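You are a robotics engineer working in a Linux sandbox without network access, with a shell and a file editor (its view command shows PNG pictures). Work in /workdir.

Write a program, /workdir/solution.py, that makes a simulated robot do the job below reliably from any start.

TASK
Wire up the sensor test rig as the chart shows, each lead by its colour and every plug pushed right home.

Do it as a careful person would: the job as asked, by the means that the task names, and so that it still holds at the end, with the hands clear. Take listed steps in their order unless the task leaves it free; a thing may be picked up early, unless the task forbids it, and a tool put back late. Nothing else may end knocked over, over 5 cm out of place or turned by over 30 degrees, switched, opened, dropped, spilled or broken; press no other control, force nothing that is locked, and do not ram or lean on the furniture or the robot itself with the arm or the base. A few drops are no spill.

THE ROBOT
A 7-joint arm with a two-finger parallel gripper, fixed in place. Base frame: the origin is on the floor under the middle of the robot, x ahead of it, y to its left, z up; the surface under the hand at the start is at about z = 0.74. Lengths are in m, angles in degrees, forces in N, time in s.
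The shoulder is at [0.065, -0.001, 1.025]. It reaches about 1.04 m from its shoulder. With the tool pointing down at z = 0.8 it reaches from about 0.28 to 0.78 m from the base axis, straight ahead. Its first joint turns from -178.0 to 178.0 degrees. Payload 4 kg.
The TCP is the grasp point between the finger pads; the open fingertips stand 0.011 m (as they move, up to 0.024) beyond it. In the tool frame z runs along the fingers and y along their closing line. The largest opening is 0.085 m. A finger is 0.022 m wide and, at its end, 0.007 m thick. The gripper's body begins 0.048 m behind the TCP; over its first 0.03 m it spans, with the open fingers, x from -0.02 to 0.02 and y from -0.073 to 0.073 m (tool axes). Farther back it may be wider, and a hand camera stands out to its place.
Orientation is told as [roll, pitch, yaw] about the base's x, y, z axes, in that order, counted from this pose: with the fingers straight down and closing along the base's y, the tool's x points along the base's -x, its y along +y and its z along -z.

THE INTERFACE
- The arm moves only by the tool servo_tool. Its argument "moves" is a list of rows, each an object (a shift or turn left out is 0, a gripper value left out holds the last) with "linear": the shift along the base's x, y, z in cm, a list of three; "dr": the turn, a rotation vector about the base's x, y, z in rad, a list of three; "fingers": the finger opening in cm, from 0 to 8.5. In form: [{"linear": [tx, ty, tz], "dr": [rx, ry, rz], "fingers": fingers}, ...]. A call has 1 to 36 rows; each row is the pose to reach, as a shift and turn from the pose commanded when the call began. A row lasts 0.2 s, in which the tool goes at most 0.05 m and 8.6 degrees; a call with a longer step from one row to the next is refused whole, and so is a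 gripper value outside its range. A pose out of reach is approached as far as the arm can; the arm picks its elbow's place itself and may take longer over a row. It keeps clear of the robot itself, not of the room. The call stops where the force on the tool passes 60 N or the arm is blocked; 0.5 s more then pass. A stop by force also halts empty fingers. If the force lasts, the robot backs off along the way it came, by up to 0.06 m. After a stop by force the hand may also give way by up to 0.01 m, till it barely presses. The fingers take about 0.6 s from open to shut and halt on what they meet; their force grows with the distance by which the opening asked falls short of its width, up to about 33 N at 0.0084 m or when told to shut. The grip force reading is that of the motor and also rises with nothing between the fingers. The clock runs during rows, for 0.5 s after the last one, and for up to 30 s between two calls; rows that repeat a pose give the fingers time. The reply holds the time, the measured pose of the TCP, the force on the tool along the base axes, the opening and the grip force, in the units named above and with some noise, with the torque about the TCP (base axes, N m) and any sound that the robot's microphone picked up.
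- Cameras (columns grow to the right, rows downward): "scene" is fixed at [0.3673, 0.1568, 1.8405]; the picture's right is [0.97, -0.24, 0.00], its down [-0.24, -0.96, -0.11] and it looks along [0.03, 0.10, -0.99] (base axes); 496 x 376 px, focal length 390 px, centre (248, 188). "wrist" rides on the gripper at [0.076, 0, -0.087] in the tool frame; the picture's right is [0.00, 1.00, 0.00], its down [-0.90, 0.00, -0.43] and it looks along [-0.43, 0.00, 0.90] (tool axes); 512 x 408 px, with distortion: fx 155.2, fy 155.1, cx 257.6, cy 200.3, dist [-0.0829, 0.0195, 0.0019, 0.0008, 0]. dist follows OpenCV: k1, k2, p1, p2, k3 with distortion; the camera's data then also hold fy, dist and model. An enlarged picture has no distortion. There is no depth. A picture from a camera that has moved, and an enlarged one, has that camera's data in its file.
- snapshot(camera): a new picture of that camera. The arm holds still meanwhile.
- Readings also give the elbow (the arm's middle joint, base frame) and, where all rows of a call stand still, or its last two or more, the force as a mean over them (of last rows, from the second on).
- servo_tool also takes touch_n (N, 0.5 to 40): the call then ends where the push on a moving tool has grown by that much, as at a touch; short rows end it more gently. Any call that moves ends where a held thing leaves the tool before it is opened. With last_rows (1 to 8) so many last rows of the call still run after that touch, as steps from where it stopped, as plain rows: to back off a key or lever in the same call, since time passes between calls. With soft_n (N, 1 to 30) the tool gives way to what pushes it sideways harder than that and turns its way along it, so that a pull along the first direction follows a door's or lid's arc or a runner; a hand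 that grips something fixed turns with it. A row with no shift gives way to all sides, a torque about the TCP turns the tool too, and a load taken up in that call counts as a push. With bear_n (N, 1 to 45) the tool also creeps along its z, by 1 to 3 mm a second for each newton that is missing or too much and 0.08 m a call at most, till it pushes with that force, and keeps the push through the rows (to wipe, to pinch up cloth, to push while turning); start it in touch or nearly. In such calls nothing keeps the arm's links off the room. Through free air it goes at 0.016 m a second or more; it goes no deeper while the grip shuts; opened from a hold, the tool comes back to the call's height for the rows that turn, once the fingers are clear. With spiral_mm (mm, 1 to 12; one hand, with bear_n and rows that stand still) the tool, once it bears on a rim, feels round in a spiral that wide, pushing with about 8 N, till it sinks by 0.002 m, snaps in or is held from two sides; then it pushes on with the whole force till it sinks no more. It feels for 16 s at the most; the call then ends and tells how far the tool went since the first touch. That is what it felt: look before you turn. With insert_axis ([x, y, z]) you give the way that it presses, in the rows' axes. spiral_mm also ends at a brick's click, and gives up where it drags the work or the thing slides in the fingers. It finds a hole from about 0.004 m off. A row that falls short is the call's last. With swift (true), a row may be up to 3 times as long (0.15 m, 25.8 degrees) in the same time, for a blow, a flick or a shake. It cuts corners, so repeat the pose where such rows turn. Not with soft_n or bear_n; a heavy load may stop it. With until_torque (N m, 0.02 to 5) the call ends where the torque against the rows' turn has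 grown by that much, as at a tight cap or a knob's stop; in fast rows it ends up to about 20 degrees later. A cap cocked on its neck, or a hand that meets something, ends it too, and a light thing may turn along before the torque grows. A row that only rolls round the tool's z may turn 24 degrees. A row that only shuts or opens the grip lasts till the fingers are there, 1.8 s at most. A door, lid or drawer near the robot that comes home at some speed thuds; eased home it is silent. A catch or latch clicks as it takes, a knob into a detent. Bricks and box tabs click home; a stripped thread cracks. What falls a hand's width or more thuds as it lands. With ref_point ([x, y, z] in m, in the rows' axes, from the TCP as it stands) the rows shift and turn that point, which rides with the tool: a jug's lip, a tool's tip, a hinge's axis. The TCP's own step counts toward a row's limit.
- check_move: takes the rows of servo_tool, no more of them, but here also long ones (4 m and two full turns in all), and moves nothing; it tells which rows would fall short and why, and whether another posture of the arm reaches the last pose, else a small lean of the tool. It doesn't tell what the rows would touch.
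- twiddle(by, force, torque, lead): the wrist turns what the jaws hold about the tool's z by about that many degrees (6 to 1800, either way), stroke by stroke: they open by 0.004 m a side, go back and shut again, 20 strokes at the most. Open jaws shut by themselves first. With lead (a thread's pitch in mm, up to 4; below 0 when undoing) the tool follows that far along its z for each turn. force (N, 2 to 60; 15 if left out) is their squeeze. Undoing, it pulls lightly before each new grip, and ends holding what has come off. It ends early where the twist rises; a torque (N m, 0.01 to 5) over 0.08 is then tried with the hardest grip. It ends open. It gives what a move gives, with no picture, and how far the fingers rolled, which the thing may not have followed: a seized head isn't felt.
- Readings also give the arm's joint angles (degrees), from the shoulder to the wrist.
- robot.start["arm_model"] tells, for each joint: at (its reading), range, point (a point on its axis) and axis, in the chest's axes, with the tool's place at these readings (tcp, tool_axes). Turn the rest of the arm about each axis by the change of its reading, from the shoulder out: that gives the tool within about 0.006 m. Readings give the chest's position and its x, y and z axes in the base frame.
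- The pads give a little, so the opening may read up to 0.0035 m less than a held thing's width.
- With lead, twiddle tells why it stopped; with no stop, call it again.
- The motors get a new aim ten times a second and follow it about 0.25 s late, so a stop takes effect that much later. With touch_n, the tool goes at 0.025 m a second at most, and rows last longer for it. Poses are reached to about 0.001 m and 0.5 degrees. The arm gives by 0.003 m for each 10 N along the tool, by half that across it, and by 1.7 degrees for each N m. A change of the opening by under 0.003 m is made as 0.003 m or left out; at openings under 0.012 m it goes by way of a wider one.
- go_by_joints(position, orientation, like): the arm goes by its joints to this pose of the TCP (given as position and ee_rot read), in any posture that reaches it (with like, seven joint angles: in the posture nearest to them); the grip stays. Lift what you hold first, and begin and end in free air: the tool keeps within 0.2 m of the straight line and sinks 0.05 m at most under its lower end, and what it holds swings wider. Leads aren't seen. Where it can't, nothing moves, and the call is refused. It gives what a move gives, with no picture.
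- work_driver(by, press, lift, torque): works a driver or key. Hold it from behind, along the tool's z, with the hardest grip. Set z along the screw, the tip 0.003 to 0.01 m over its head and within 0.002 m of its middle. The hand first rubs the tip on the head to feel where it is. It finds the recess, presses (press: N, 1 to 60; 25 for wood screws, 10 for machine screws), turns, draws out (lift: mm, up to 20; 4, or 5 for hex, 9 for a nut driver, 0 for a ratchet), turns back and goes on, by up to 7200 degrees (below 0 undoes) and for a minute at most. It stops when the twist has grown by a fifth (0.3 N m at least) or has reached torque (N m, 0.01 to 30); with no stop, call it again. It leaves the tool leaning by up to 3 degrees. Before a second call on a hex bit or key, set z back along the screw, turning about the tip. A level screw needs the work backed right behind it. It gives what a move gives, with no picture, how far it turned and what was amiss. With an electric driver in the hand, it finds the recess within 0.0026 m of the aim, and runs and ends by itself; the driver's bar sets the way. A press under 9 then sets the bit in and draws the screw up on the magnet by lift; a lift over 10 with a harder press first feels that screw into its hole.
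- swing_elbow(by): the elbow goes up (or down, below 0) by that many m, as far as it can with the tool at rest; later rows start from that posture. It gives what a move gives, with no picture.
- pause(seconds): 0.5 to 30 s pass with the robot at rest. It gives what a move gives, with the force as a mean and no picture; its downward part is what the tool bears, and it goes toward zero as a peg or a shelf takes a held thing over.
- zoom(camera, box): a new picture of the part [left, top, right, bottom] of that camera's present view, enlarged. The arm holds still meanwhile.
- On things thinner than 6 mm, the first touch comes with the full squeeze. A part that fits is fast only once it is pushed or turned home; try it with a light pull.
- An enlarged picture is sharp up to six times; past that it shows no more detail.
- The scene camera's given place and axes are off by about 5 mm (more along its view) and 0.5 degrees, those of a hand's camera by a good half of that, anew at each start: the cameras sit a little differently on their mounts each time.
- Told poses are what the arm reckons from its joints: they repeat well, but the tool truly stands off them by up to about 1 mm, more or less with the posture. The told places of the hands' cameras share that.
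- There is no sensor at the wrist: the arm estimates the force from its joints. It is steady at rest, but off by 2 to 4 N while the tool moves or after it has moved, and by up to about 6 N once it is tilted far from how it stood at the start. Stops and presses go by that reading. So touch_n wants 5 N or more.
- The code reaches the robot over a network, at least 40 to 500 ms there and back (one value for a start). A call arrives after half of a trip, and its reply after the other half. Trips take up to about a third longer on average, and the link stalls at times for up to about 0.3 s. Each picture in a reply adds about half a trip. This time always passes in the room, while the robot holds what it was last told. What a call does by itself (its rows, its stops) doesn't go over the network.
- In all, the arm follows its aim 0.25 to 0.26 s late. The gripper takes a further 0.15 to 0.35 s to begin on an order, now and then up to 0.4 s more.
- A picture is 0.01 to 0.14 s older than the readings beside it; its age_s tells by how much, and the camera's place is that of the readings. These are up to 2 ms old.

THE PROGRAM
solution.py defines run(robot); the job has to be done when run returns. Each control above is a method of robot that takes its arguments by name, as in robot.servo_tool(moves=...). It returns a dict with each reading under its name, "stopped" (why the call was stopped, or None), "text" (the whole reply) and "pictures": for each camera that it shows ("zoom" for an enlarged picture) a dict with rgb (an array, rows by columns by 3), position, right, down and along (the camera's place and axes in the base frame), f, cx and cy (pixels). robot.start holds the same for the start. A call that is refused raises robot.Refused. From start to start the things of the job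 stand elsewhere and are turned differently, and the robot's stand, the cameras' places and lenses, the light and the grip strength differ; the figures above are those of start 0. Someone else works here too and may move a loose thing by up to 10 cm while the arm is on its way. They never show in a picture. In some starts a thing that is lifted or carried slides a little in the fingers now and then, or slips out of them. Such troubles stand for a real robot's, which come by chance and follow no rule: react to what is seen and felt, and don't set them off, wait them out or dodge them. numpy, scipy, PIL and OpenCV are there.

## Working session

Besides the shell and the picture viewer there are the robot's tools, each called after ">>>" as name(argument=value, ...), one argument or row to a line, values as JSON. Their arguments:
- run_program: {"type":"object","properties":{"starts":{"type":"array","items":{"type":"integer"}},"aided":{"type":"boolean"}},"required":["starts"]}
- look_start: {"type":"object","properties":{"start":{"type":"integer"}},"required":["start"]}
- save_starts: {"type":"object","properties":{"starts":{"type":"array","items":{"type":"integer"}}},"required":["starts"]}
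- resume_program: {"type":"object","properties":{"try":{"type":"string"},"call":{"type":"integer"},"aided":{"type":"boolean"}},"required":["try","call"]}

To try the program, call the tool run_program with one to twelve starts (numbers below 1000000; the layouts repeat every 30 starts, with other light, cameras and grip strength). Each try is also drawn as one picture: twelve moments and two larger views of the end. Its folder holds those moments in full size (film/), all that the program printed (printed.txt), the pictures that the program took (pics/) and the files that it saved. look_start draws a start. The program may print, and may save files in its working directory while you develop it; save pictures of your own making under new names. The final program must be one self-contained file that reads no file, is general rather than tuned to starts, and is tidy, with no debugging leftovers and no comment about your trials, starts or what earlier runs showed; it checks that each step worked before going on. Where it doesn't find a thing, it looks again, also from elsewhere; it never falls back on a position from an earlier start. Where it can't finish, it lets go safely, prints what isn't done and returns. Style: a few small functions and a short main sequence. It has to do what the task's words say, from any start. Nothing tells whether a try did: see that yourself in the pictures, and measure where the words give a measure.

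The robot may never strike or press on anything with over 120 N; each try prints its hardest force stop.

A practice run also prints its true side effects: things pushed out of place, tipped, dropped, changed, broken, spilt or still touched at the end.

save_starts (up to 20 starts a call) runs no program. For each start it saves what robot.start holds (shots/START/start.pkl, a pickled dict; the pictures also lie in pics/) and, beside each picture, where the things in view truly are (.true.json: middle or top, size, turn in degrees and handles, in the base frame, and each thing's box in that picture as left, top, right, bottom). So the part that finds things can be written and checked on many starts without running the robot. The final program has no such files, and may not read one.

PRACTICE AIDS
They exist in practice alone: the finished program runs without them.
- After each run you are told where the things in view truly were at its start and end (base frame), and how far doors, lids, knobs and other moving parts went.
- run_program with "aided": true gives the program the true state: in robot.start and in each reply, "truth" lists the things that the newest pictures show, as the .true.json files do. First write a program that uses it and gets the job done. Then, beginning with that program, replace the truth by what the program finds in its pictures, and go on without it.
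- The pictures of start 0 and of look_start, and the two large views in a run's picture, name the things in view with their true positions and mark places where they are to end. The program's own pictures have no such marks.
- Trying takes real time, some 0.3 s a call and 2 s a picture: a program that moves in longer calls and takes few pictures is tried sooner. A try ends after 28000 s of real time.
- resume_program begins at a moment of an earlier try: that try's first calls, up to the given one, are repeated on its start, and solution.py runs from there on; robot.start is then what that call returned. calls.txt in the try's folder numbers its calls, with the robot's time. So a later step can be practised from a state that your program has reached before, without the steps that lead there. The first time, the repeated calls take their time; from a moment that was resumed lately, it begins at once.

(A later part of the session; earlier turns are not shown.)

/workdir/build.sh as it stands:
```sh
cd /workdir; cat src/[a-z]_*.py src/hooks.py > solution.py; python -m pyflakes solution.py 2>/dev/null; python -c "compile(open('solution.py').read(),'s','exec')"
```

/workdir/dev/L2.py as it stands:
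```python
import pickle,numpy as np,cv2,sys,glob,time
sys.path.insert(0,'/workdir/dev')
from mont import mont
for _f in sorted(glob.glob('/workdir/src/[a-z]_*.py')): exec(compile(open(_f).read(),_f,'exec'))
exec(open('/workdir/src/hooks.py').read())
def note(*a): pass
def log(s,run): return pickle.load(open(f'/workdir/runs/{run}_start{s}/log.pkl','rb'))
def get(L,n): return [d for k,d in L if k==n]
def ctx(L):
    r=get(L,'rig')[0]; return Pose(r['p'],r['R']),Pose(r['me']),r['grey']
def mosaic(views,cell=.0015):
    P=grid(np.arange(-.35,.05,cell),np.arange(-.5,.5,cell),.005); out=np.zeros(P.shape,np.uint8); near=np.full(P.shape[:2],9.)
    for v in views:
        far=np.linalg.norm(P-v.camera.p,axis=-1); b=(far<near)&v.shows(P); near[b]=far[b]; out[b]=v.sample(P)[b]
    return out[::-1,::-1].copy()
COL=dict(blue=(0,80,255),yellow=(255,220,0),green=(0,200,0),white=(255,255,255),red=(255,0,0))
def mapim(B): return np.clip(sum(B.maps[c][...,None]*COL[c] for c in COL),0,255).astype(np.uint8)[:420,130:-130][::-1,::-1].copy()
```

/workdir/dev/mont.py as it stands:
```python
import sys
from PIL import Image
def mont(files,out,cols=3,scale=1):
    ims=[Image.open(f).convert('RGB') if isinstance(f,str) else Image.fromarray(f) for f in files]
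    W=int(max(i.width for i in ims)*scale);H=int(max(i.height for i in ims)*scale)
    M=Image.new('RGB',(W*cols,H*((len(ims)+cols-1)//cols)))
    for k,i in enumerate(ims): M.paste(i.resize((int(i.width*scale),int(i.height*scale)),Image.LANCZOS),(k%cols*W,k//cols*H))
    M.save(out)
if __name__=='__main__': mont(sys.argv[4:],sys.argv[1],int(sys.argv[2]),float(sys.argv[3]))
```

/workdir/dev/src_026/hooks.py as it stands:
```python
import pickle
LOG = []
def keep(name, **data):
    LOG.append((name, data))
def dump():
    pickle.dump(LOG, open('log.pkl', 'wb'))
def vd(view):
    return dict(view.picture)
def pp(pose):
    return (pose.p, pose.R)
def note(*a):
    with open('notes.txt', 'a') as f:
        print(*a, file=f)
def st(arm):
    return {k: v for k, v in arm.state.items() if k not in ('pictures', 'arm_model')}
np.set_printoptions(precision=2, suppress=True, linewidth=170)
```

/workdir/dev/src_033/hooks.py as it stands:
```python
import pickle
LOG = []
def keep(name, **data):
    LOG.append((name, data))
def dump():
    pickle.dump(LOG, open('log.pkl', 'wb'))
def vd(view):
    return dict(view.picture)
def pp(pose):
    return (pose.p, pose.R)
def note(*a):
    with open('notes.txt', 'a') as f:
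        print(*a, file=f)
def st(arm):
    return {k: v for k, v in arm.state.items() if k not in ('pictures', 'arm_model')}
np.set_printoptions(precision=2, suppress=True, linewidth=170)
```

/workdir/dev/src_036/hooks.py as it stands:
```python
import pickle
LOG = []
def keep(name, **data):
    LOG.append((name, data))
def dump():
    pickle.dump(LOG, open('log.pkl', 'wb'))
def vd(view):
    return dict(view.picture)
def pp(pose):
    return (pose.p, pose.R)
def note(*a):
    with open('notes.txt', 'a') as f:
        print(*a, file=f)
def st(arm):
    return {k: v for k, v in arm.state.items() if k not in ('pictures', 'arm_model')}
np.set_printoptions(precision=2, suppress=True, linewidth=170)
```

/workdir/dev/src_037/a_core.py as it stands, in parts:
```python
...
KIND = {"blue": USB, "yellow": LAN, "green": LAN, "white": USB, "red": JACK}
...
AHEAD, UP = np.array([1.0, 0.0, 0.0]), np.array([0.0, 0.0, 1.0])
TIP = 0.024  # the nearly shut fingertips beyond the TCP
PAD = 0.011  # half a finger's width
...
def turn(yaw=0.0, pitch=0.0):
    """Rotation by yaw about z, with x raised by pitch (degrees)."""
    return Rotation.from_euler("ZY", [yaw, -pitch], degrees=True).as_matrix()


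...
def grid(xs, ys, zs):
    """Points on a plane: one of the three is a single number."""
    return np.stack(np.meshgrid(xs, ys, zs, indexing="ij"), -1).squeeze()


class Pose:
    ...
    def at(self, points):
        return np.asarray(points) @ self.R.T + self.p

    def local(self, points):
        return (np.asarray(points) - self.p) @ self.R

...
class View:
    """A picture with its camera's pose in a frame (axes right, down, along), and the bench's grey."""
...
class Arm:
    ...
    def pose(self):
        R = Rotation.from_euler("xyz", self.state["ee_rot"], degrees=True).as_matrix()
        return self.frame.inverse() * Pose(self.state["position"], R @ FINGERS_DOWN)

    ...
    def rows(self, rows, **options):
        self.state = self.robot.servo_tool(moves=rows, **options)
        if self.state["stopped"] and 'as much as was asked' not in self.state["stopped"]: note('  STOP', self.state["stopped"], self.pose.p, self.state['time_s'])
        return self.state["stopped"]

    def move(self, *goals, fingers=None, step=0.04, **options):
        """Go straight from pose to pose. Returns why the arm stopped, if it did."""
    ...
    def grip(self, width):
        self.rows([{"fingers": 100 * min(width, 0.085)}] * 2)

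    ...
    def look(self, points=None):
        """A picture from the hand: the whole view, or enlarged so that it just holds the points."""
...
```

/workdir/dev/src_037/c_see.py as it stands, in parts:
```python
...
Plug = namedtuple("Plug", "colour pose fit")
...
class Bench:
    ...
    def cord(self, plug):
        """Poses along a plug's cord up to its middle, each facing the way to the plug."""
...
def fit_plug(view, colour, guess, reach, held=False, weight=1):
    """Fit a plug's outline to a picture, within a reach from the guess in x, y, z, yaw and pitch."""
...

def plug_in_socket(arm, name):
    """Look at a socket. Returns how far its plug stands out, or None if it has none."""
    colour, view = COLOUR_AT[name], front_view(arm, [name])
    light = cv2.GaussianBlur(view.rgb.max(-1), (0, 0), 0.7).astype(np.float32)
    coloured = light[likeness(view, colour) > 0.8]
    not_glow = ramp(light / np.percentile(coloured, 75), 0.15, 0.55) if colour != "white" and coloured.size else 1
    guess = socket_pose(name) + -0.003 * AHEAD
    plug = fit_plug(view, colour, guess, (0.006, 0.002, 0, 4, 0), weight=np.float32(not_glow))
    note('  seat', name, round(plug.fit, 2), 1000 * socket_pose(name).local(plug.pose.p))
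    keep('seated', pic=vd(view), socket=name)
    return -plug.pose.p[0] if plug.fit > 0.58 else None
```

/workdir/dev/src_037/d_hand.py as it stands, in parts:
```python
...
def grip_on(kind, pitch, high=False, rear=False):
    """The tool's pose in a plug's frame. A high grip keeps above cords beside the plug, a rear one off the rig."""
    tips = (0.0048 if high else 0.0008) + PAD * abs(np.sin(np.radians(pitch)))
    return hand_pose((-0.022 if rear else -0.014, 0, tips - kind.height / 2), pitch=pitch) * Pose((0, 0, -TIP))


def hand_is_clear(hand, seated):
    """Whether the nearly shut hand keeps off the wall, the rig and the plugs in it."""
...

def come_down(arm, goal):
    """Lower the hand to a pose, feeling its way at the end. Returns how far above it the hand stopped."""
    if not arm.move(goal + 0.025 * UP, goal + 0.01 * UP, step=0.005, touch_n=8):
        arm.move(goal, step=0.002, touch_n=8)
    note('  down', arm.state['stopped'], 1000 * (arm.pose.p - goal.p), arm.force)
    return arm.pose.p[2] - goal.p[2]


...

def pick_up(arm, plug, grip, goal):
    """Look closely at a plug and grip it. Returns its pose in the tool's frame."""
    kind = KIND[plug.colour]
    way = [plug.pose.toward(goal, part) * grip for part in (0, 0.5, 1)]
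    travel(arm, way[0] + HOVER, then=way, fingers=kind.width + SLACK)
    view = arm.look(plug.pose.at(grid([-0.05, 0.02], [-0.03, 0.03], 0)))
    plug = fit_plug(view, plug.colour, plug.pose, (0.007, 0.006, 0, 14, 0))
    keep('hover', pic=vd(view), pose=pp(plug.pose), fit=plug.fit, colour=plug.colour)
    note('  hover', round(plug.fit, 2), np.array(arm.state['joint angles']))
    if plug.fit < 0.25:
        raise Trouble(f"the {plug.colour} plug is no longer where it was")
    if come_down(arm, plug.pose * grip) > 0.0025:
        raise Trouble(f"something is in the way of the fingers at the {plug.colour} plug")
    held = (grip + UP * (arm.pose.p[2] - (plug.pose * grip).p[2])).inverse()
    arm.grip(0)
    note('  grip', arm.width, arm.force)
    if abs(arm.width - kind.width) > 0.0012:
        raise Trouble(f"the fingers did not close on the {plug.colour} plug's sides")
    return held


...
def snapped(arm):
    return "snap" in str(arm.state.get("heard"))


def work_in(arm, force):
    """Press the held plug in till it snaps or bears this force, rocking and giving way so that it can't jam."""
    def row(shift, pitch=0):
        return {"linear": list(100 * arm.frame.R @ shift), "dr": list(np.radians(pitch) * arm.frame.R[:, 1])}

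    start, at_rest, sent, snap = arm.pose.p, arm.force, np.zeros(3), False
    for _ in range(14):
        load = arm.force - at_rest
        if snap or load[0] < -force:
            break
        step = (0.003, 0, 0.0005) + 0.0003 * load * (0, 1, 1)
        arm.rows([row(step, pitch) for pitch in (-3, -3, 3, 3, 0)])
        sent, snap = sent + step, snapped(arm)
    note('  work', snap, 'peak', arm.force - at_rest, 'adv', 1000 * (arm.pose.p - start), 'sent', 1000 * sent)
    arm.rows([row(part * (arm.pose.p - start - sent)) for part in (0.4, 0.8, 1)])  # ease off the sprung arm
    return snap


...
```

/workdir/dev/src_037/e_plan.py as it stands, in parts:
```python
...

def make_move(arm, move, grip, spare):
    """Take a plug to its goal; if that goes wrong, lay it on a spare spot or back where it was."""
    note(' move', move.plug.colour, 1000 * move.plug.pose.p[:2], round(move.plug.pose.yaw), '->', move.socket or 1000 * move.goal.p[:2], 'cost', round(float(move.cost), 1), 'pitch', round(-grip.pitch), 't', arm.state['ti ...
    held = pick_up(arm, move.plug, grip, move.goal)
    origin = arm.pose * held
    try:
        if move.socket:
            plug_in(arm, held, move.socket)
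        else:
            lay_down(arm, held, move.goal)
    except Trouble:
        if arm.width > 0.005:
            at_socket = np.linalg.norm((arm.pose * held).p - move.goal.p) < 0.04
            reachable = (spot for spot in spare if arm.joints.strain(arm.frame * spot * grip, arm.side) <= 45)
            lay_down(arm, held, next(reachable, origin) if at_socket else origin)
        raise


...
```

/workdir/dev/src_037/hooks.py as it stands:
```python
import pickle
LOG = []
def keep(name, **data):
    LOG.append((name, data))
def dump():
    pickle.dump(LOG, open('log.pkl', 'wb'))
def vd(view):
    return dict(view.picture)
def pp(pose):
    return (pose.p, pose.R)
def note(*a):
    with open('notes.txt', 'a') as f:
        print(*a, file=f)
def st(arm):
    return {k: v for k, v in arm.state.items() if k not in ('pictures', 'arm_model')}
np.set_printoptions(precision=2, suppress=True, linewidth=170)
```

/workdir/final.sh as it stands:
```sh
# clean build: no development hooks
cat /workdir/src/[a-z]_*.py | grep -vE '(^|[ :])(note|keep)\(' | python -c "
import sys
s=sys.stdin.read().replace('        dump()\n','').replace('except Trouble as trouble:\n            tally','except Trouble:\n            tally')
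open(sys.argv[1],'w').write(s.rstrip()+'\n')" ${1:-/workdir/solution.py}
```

View /tmp/a.png

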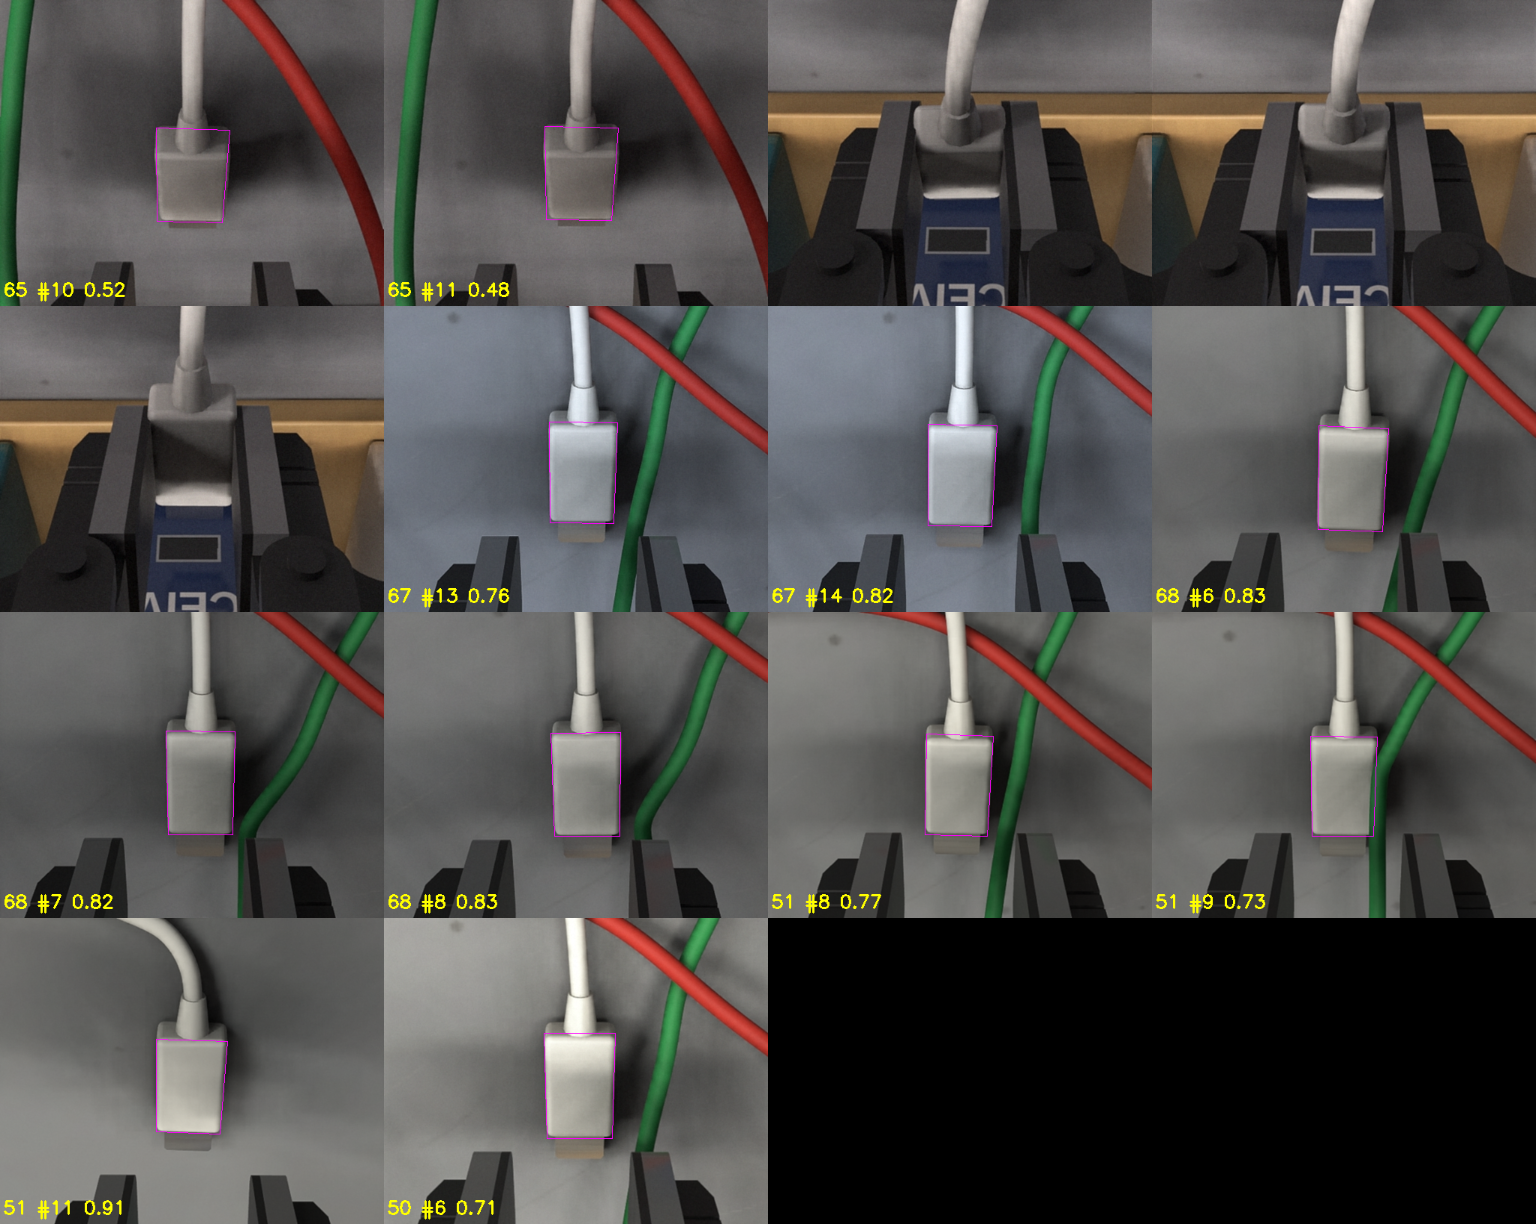

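```bash
cd /workdir; python - <<'E'
import glob,re,numpy as np
D=[];H=[]
for f in sorted(glob.glob('/workdir/runs/03[367]_*/notes.txt')):
    L=open(f).read().splitlines(); k=-1
    for i,l in enumerate(L):
        if l.startswith('loose'): k+=1
        if l.startswith('  hover'): H.append((float(l.split()[1]),f[14:26],L[i-1][:40]))
        m=re.match(r'LEAD (\w+) (\w+) (\S+)',l)
        if m and L[i+1].startswith(' haul'):
            nxt=next(x for x in L[i+1:] if x.startswith('loose'))
            P=[tuple(map(int,p)) for p in re.findall(m[1][0]+r'[\d.]+\((-?\d+),(-?\d+),(-?\d+)\)',nxt)]
            y=1000*float(m[3]); 
            if len(P)==2:
                P.sort(key=lambda p:-p[1]); D.append((P[0][0],P[0][1]-y,P[1][0],P[1][1]-y))
                if m[1]=='white' and m[2]=='False': print(f[14:26],k,y,P)
D=np.array(D); print(len(D),np.percentile(D,[10,25,50,75,90],axis=0))
print(len(H),sorted(H)[:14])
E
```

```text
033_start20/ 7 -220.0 [(-94, -168, -5), (-99, -228, 30)]
033_start21/ 10 -240.0 [(-92, -178, -5), (-90, -253, 20)]
033_start22/ 16 -220.0 [(-74, -180, 0), (-63, -249, 5)]
033_start24/ 11 -80.0 [(-68, -26, 5), (-68, -93, 15)]
033_start27/ 10 -200.0 [(-82, -145, 0), (-94, -235, 20)]
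033_start79/ 10 -220.0 [(-81, -172, -10), (-81, -243, 20)]
036_start50/ 7 -220.0 [(-91, -166, -5), (-84, -239, 20)]
036_start51/ 10 -220.0 [(-93, -164, -5), (-74, -256, 10)]
036_start52/ 20 -240.0 [(-100, -184, -5), (-102, -233, 30)]
036_start54/ 9 -160.0 [(-90, -140, -20), (-75, -189, 15)]
037_start60/ 3 -80.0 [(-83, -34, 0), (-64, -180, -15)]
037_start60/ 4 -80.0 [(-96, -47, -20), (-65, -125, 0)]
037_start66/ 5 -80.0 [(-91, -21, -5), (-71, -171, -15)]
037_start67/ 15 -220.0 [(-90, -163, -5), (-86, -225, 25)]
037_start68/ 7 -220.0 [(-87, -166, 0), (-74, -238, 15)]
037_start71/ 11 80.0 [(-94, 143, -10), (-64, 48, 5)]
152 [[-107.8    19.1  -104.9   -62.9 ]
 [ -96.     30.    -94.    -50.  ]
 [ -87.     45.5   -84.    -39.5 ]
 [ -78.     58.    -72.75  -27.  ]
 [ -70.     69.8   -65.1    -9.  ]]
519 [(0.48, '037_start65/', ' move white [ -50. -125.] 0 -> RECEIVER '), (0.52, '037_start65/', ' move white [ -46. -123.] 0 -> RECEIVER '), (0.56, '036_start55/', ' move blue [ -78.1 -141.9] -45 -> USB 1 '), (0.57, '036_start51/', ' move white [ -55.21 -118.57] 10 -> [-45'), (0.63, '033_start25/', ' move blue [-83.53 -79.03] -35 -> USB 1 '), (0.64, '033_start29/', ' move white [ -55.88 -173.  ] -30 -> REC'), (0.64, '037_start64/', ' move white [ -46. -123.] 0 -> RECEIVER '), (0.65, '036_start55/', ' move blue [-75.48 -27.62] -15 -> [-45. '), (0.68, '033_start25/', ' move blue [-80.21 -34.43] -10 -> [-70. '), (0.68, '036_start50/', ' move white [ -83.84 -239.21] 20 -> RECE'), (0.69, '033_start29/', ' move green [ -44.54 -169.34] -15 -> RAD'), (0.69, '033_start29/', ' move yellow [-104.24  125.7 ] 100 -> LA'), (0.7, '037_start69/', ' move green [ -43.54 -162.34] -15 -> RAD'), (0.71, '033_start20/', ' move white [ -98.88 -228.  ] 30 -> RECE')]
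```

```bash
cd /workdir; cat > /tmp/v.py <<'E'
exec(open('/workdir/dev/L2.py').read())
from multiprocessing import Pool
def tilt(plug,pitch):
    k=KIND[plug.colour]; tip=np.array([k.nose,0,-k.hole[1]/2])
    P=plug.pose*Pose(R=turn(0,pitch)); return P+UP*max(0,-P.at(tip)[2],-P.at((0,0,-k.height/2))[2])
def one(d_):
    s,run=d_; L=log(s,run); rig,me,grey=ctx(L); out=[]
    for k,d in enumerate(get(L,'hover')):
        if d['fit']>.76: continue
        v=View(d['pic'],rig,me,grey); pl=Plug(d['colour'],Pose(*d['pose']),d['fit'])
        f=[fit_plug(v,pl.colour,tilt(pl,p),(0.007,0.004,0,8,0)) for p in (-10,-20,-30)]
        out.append((round(d['fit'],2),s,k,d['colour'],[round(float(x.fit),2) for x in f],[round(1000*pl.pose.local(x.pose.p)[0],1) for x in f]))
    return out
jobs=[(d.split('start')[1],d.split('/')[-1][:3]) for d in glob.glob('/workdir/runs/03[367]_*')]
with Pool(8) as p:
    for r in sorted(sum(p.map(one,jobs),[])): print(*r)
E
timeout 500 python /tmp/v.py | sed 's/np.float64//g'
```

```text
0.48 65 11 white [0.55, 0.64, 0.37] [(-0.9), (-4.4), (-9.0)]
0.52 65 10 white [0.58, 0.66, 0.39] [(-0.9), (-4.4), (-9.0)]
0.56 55 17 blue [0.65, 0.76, 0.39] [(-1.1), (-4.5), (-9.1)]
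0.57 51 10 white [0.75, 0.73, 0.53] [(-0.6), (-2.8), (-5.2)]
0.63 25 16 blue [0.86, 0.54, 0.41] [(-1.1), (-4.1), (-9.0)]
0.64 29 4 white [0.8, 0.64, 0.26] [(-1.7), (-4.9), (-8.9)]
0.64 64 7 white [0.81, 0.54, 0.34] [(-1.1), (-4.2), (-9.0)]
0.65 55 16 blue [0.87, 0.67, 0.56] [(-0.8), (-2.9), (-5.3)]
0.68 25 15 blue [0.87, 0.6, 0.48] [(-0.9), (-2.9), (-5.5)]
0.68 50 5 white [0.76, 0.5, 0.18] [(-1.3), (-4.7), (-9.1)]
0.69 29 9 green [0.82, 0.48, 0.11] [(-2.3), (-7.3), (-8.9)]
0.69 29 11 yellow [0.44, 0.35, 0.12] [(-2.4), (-7.7), (-2.7)]
0.7 69 7 green [0.84, 0.5, 0.12] [(-2.4), (-7.4), (-9.3)]
0.71 20 5 white [0.82, 0.53, 0.19] [(-1.4), (-4.7), (-9.0)]
0.71 22 4 blue [0.73, 0.51, 0.36] [(-1.0), (-4.1), (-9.0)]
0.71 50 6 white [0.78, 0.67, 0.53] [(-1.3), (-3.1), (-6.0)]
0.71 79 7 white [0.79, 0.59, 0.28] [(-1.5), (-4.9), (-9.1)]
0.73 51 9 white [0.65, 0.62, 0.59] [(-0.9), (-2.9), (-5.7)]
0.73 52 13 white [0.77, 0.53, 0.13] [(-1.5), (-4.9), (-9.0)]
0.74 21 8 white [0.81, 0.57, 0.27] [(-1.3), (-4.8), (-9.0)]
0.74 51 7 white [0.83, 0.58, 0.35] [(-1.6), (-4.9), (-8.9)]
0.75 56 2 white [0.61, 0.46, 0.18] [(-0.9), (-4.3), (-8.0)]
0.76 23 7 green [0.79, 0.5, 0.12] [(-2.8), (-7.6), (-9.2)]
0.76 67 13 white [0.79, 0.69, 0.52] [(-1.4), (-3.2), (-6.3)]
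```

```bash
cd /workdir; python - <<'E'
p='src/d_hand.py'; s=open(p).read()
s=s.replace('''def come_down(arm, goal):
    """Lower the hand to a pose, feeling its way at the end. Returns how far above it the hand stopped."""
    if not arm.move(goal + 0.025 * UP, goal + 0.01 * UP, step=0.005, touch_n=8):
        arm.move(goal, step=0.002, touch_n=8)
''','''def come_down(arm, goal, part_cords=False):
    """Lower the hand to a pose, feeling its way. Returns how far above it the hand stopped.

    To push hanging cords aside, the fingers may come down shut and open only just above the pose.
    """
    opening = arm.width
    if part_cords:
        arm.grip(0)
    if not arm.move(goal + 0.025 * UP, goal + 0.01 * UP, step=0.005, touch_n=8):
        if part_cords:
            arm.grip(opening)
        arm.move(goal, step=0.002, touch_n=8)
''')
s=s.replace('''def pick_up(arm, plug, grip, goal):
    """Look closely at a plug and grip it. Returns its pose in the tool's frame."""
''','''def pick_up(arm, plug, grip, goal, crowded):
    """Look closely at a plug and grip it. Returns its pose in the tool's frame."""
''')
s=s.replace('''    view = arm.look(plug.pose.at(grid([-0.05, 0.02], [-0.03, 0.03], 0)))
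    plug = fit_plug(view, plug.colour, plug.pose, (0.007, 0.006, 0, 14, 0))
''','''    view = arm.look(plug.pose.at(grid([-0.05, 0.02], [-0.03, 0.03], 0)))
    plug = plug_on_bench(view, plug)
''')
s=s.replace("note('  hover', round(plug.fit, 2), np.array","note('  hover', round(plug.fit, 2), 'tilt', round(plug.pose.pitch), np.array")
s=s.replace("if come_down(arm, plug.pose * grip) > 0.0025:","if come_down(arm, plug.pose * grip, part_cords=crowded) > 0.0025:")
s=s.replace('''        arm.rows([row(step, pitch) for pitch in (-3, -3, 3, 3, 0)])
''','''        if arm.rows([row(step, pitch) for pitch in (-3, -3, 3, 3, 0)]):
            return snapped(arm)
''')
open(p,'w').write(s)

p='src/c_see.py'; s=open(p).read()
s=s.replace('''def plug_in_socket(arm, name):''','''def plug_on_bench(view, rough):
    """Fit a roughly known plug to a close view: lying flat, or else with its tail held up by its cord."""
    fits = [fit_plug(view, rough.colour, rough.pose, (0.007, 0.006, 0, 14, 0))]
    pivot = np.array([KIND[rough.colour].nose, 0, -KIND[rough.colour].height]) / 2
    for pitch in (-8, -16) if fits[0].fit < 0.72 else ():
        tilted = fits[0].pose * Pose(pivot, turn(0, pitch)) * Pose(-pivot)
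        fits.append(fit_plug(view, rough.colour, tilted, (0.007, 0.004, 0, 8, 0)))
    return max(fits, key=lambda plug: plug.fit)


def plug_in_socket(arm, name):''')
open(p,'w').write(s)

p='src/e_plan.py'; s=open(p).read()
s=s.replace("def make_move(arm, move, grip, spare):","def make_move(arm, move, grip, spare, crowded):")
s=s.replace("held = pick_up(arm, move.plug, grip, move.goal)","held = pick_up(arm, move.plug, grip, move.goal, crowded)")
s=s.replace("make_move(arm, move, grip, spare)\n","make_move(arm, move, grip, spare, high and not rear)\n")
open(p,'w').write(s)
E
diff -r dev/src_037 src
cat > /tmp/v.py <<'E'
exec(open('/workdir/dev/L2.py').read())
from multiprocessing import Pool
def one(d_):
    s,run=d_; L=log(s,run); rig,me,grey=ctx(L); out=[]
    for k,d in enumerate(get(L,'hover')):
        if d['fit']>.73: continue
        v=View(d['pic'],rig,me,grey); pl=Plug(d['colour'],Pose(*d['pose']),d['fit'])
        t=time.time(); f=plug_on_bench(v,pl); kd=KIND[pl.colour]
        hand=f.pose*grip_on(kd,15); low=hand.at([(x,0,TIP) for x in (-PAD,PAD)])[:,2].min()
        out.append((round(float(d['fit']),2),s,k,d['colour'],round(float(f.fit),2),round(f.pose.pitch),1000*pl.pose.local(f.pose.p),round(1000*low,1),hand_is_clear(hand,set()),round(time.time()-t,1)))
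    return out
jobs=[(d.split('start')[1],d.split('/')[-1][:3]) for d in glob.glob('/workdir/runs/03[367]_*')]
with Pool(8) as p:
    for r in sorted(sum(p.map(one,jobs),[]),key=lambda r:r[0]): print(*r)
E
timeout 500 python /tmp/v.py
```

```text
diff -r dev/src_037/c_see.py src/c_see.py
171a172,181
> def plug_on_bench(view, rough):
>     """Fit a roughly known plug to a close view: lying flat, or else with its tail held up by its cord."""
>     fits = [fit_plug(view, rough.colour, rough.pose, (0.007, 0.006, 0, 14, 0))]
>     pivot = np.array([KIND[rough.colour].nose, 0, -KIND[rough.colour].height]) / 2
>     for pitch in (-8, -16) if fits[0].fit < 0.72 else ():
>         tilted = fits[0].pose * Pose(pivot, turn(0, pitch)) * Pose(-pivot)
>         fits.append(fit_plug(view, rough.colour, tilted, (0.007, 0.004, 0, 8, 0)))
>     return max(fits, key=lambda plug: plug.fit)
> 
> 
diff -r dev/src_037/d_hand.py src/d_hand.py
20,21c20,27
< def come_down(arm, goal):
<     """Lower the hand to a pose, feeling its way at the end. Returns how far above it the hand stopped."""
---
> def come_down(arm, goal, part_cords=False):
>     """Lower the hand to a pose, feeling its way. Returns how far above it the hand stopped.
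> 
>     To push hanging cords aside, the fingers may come down shut and open only just above the pose.
>     """
>     opening = arm.width
>     if part_cords:
>         arm.grip(0)
22a29,30
>         if part_cords:
>             arm.grip(opening)
33c41
< def pick_up(arm, plug, grip, goal):
---
> def pick_up(arm, plug, grip, goal, crowded):
39c47
<     plug = fit_plug(view, plug.colour, plug.pose, (0.007, 0.006, 0, 14, 0))
---
>     plug = plug_on_bench(view, plug)
41c49
<     note('  hover', round(plug.fit, 2), np.array(arm.state['joint angles']))
---
>     note('  hover', round(plug.fit, 2), 'tilt', round(plug.pose.pitch), np.array(arm.state['joint angles']))
44c52
<     if come_down(arm, plug.pose * grip) > 0.0025:
---
>     if come_down(arm, plug.pose * grip, part_cords=crowded) > 0.0025:
87c95,96
<         arm.rows([row(step, pitch) for pitch in (-3, -3, 3, 3, 0)])
---
>         if arm.rows([row(step, pitch) for pitch in (-3, -3, 3, 3, 0)]):
>             return snapped(arm)
diff -r dev/src_037/e_plan.py src/e_plan.py
111c111
< def make_move(arm, move, grip, spare):
---
> def make_move(arm, move, grip, spare, crowded):
114c114
<     held = pick_up(arm, move.plug, grip, move.goal)
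---
>     held = pick_up(arm, move.plug, grip, move.goal, crowded)
141c141
<             make_move(arm, move, grip, spare)
---
>             make_move(arm, move, grip, spare, high and not rear)
0.48 65 11 white 0.68 -16 [-3.03  0.84  2.33] 9.7 True 1.9
0.52 65 10 white 0.74 -16 [-3.09  0.81  2.35] 9.7 True 1.4
0.56 55 17 blue 0.64 -16 [-3.55  0.24  2.47] 9.8 True 1.5
0.57 51 10 white 0.85 -16 [-2.33  0.28  2.13] 9.5 True 0.8
0.63 25 16 blue 0.81 -8 [-1.16  0.04  0.83] 5.1 True 0.8
0.64 29 4 white 0.88 -8 [-1.94  0.1   0.95] 5.2 True 1.5
0.64 64 7 white 0.83 -8 [-1.33  0.19  0.86] 5.1 True 1.9
0.65 55 16 blue 0.8 -8 [-0.84  0.03  0.79] 5.0 True 2.0
0.68 25 15 blue 0.85 -8 [-0.89  0.02  0.8 ] 5.1 True 1.6
0.68 50 5 white 0.83 -8 [-1.95  0.07  0.95] 5.2 True 2.0
0.69 29 9 green 0.83 -8 [-1.94 -0.03  1.24] 5.5 True 1.2
0.69 29 11 yellow 0.69 0 [0. 0. 0.] 0.8 True 1.1
0.7 69 7 green 0.86 -8 [-2.07  0.04  1.27] 5.5 True 1.6
0.71 20 5 white 0.91 -8 [-2.05  0.07  0.95] 5.2 True 2.2
0.71 79 7 white 0.87 -8 [-2.1   0.05  0.97] 5.2 True 1.6
0.71 50 6 white 0.83 -8 [-1.38  0.03  0.87] 5.1 True 1.2
0.71 22 4 blue 0.78 -8 [-1.83 -0.1   0.93] 5.2 True 0.9
0.73 52 13 white 0.73 0 [-0. -0.  0.] 0.8 True 0.7
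```

```bash
cd /workdir; sh build.sh; sh final.sh /tmp/final.py; python -c "
s=open('/tmp/final.py').read(); compile(s,'f','exec'); print(len(s.splitlines()), max(map(len,s.splitlines())))"; ls runs | sed 's/.*start//' | sort -n | uniq | tr '\n' ' '
```

```text
1165 118
0 1 2 3 4 5 6 7 8 9 10 11 12 13 14 15 16 17 18 19 20 21 22 23 24 25 26 27 28 29 32 33 34 35 36 37 38 39 40 41 42 43 44 45 46 48 49 50 51 52 53 54 55 56 57 58 60 61 62 63 64 65 66 67 68 69 70 71 72 79 100 109 
```

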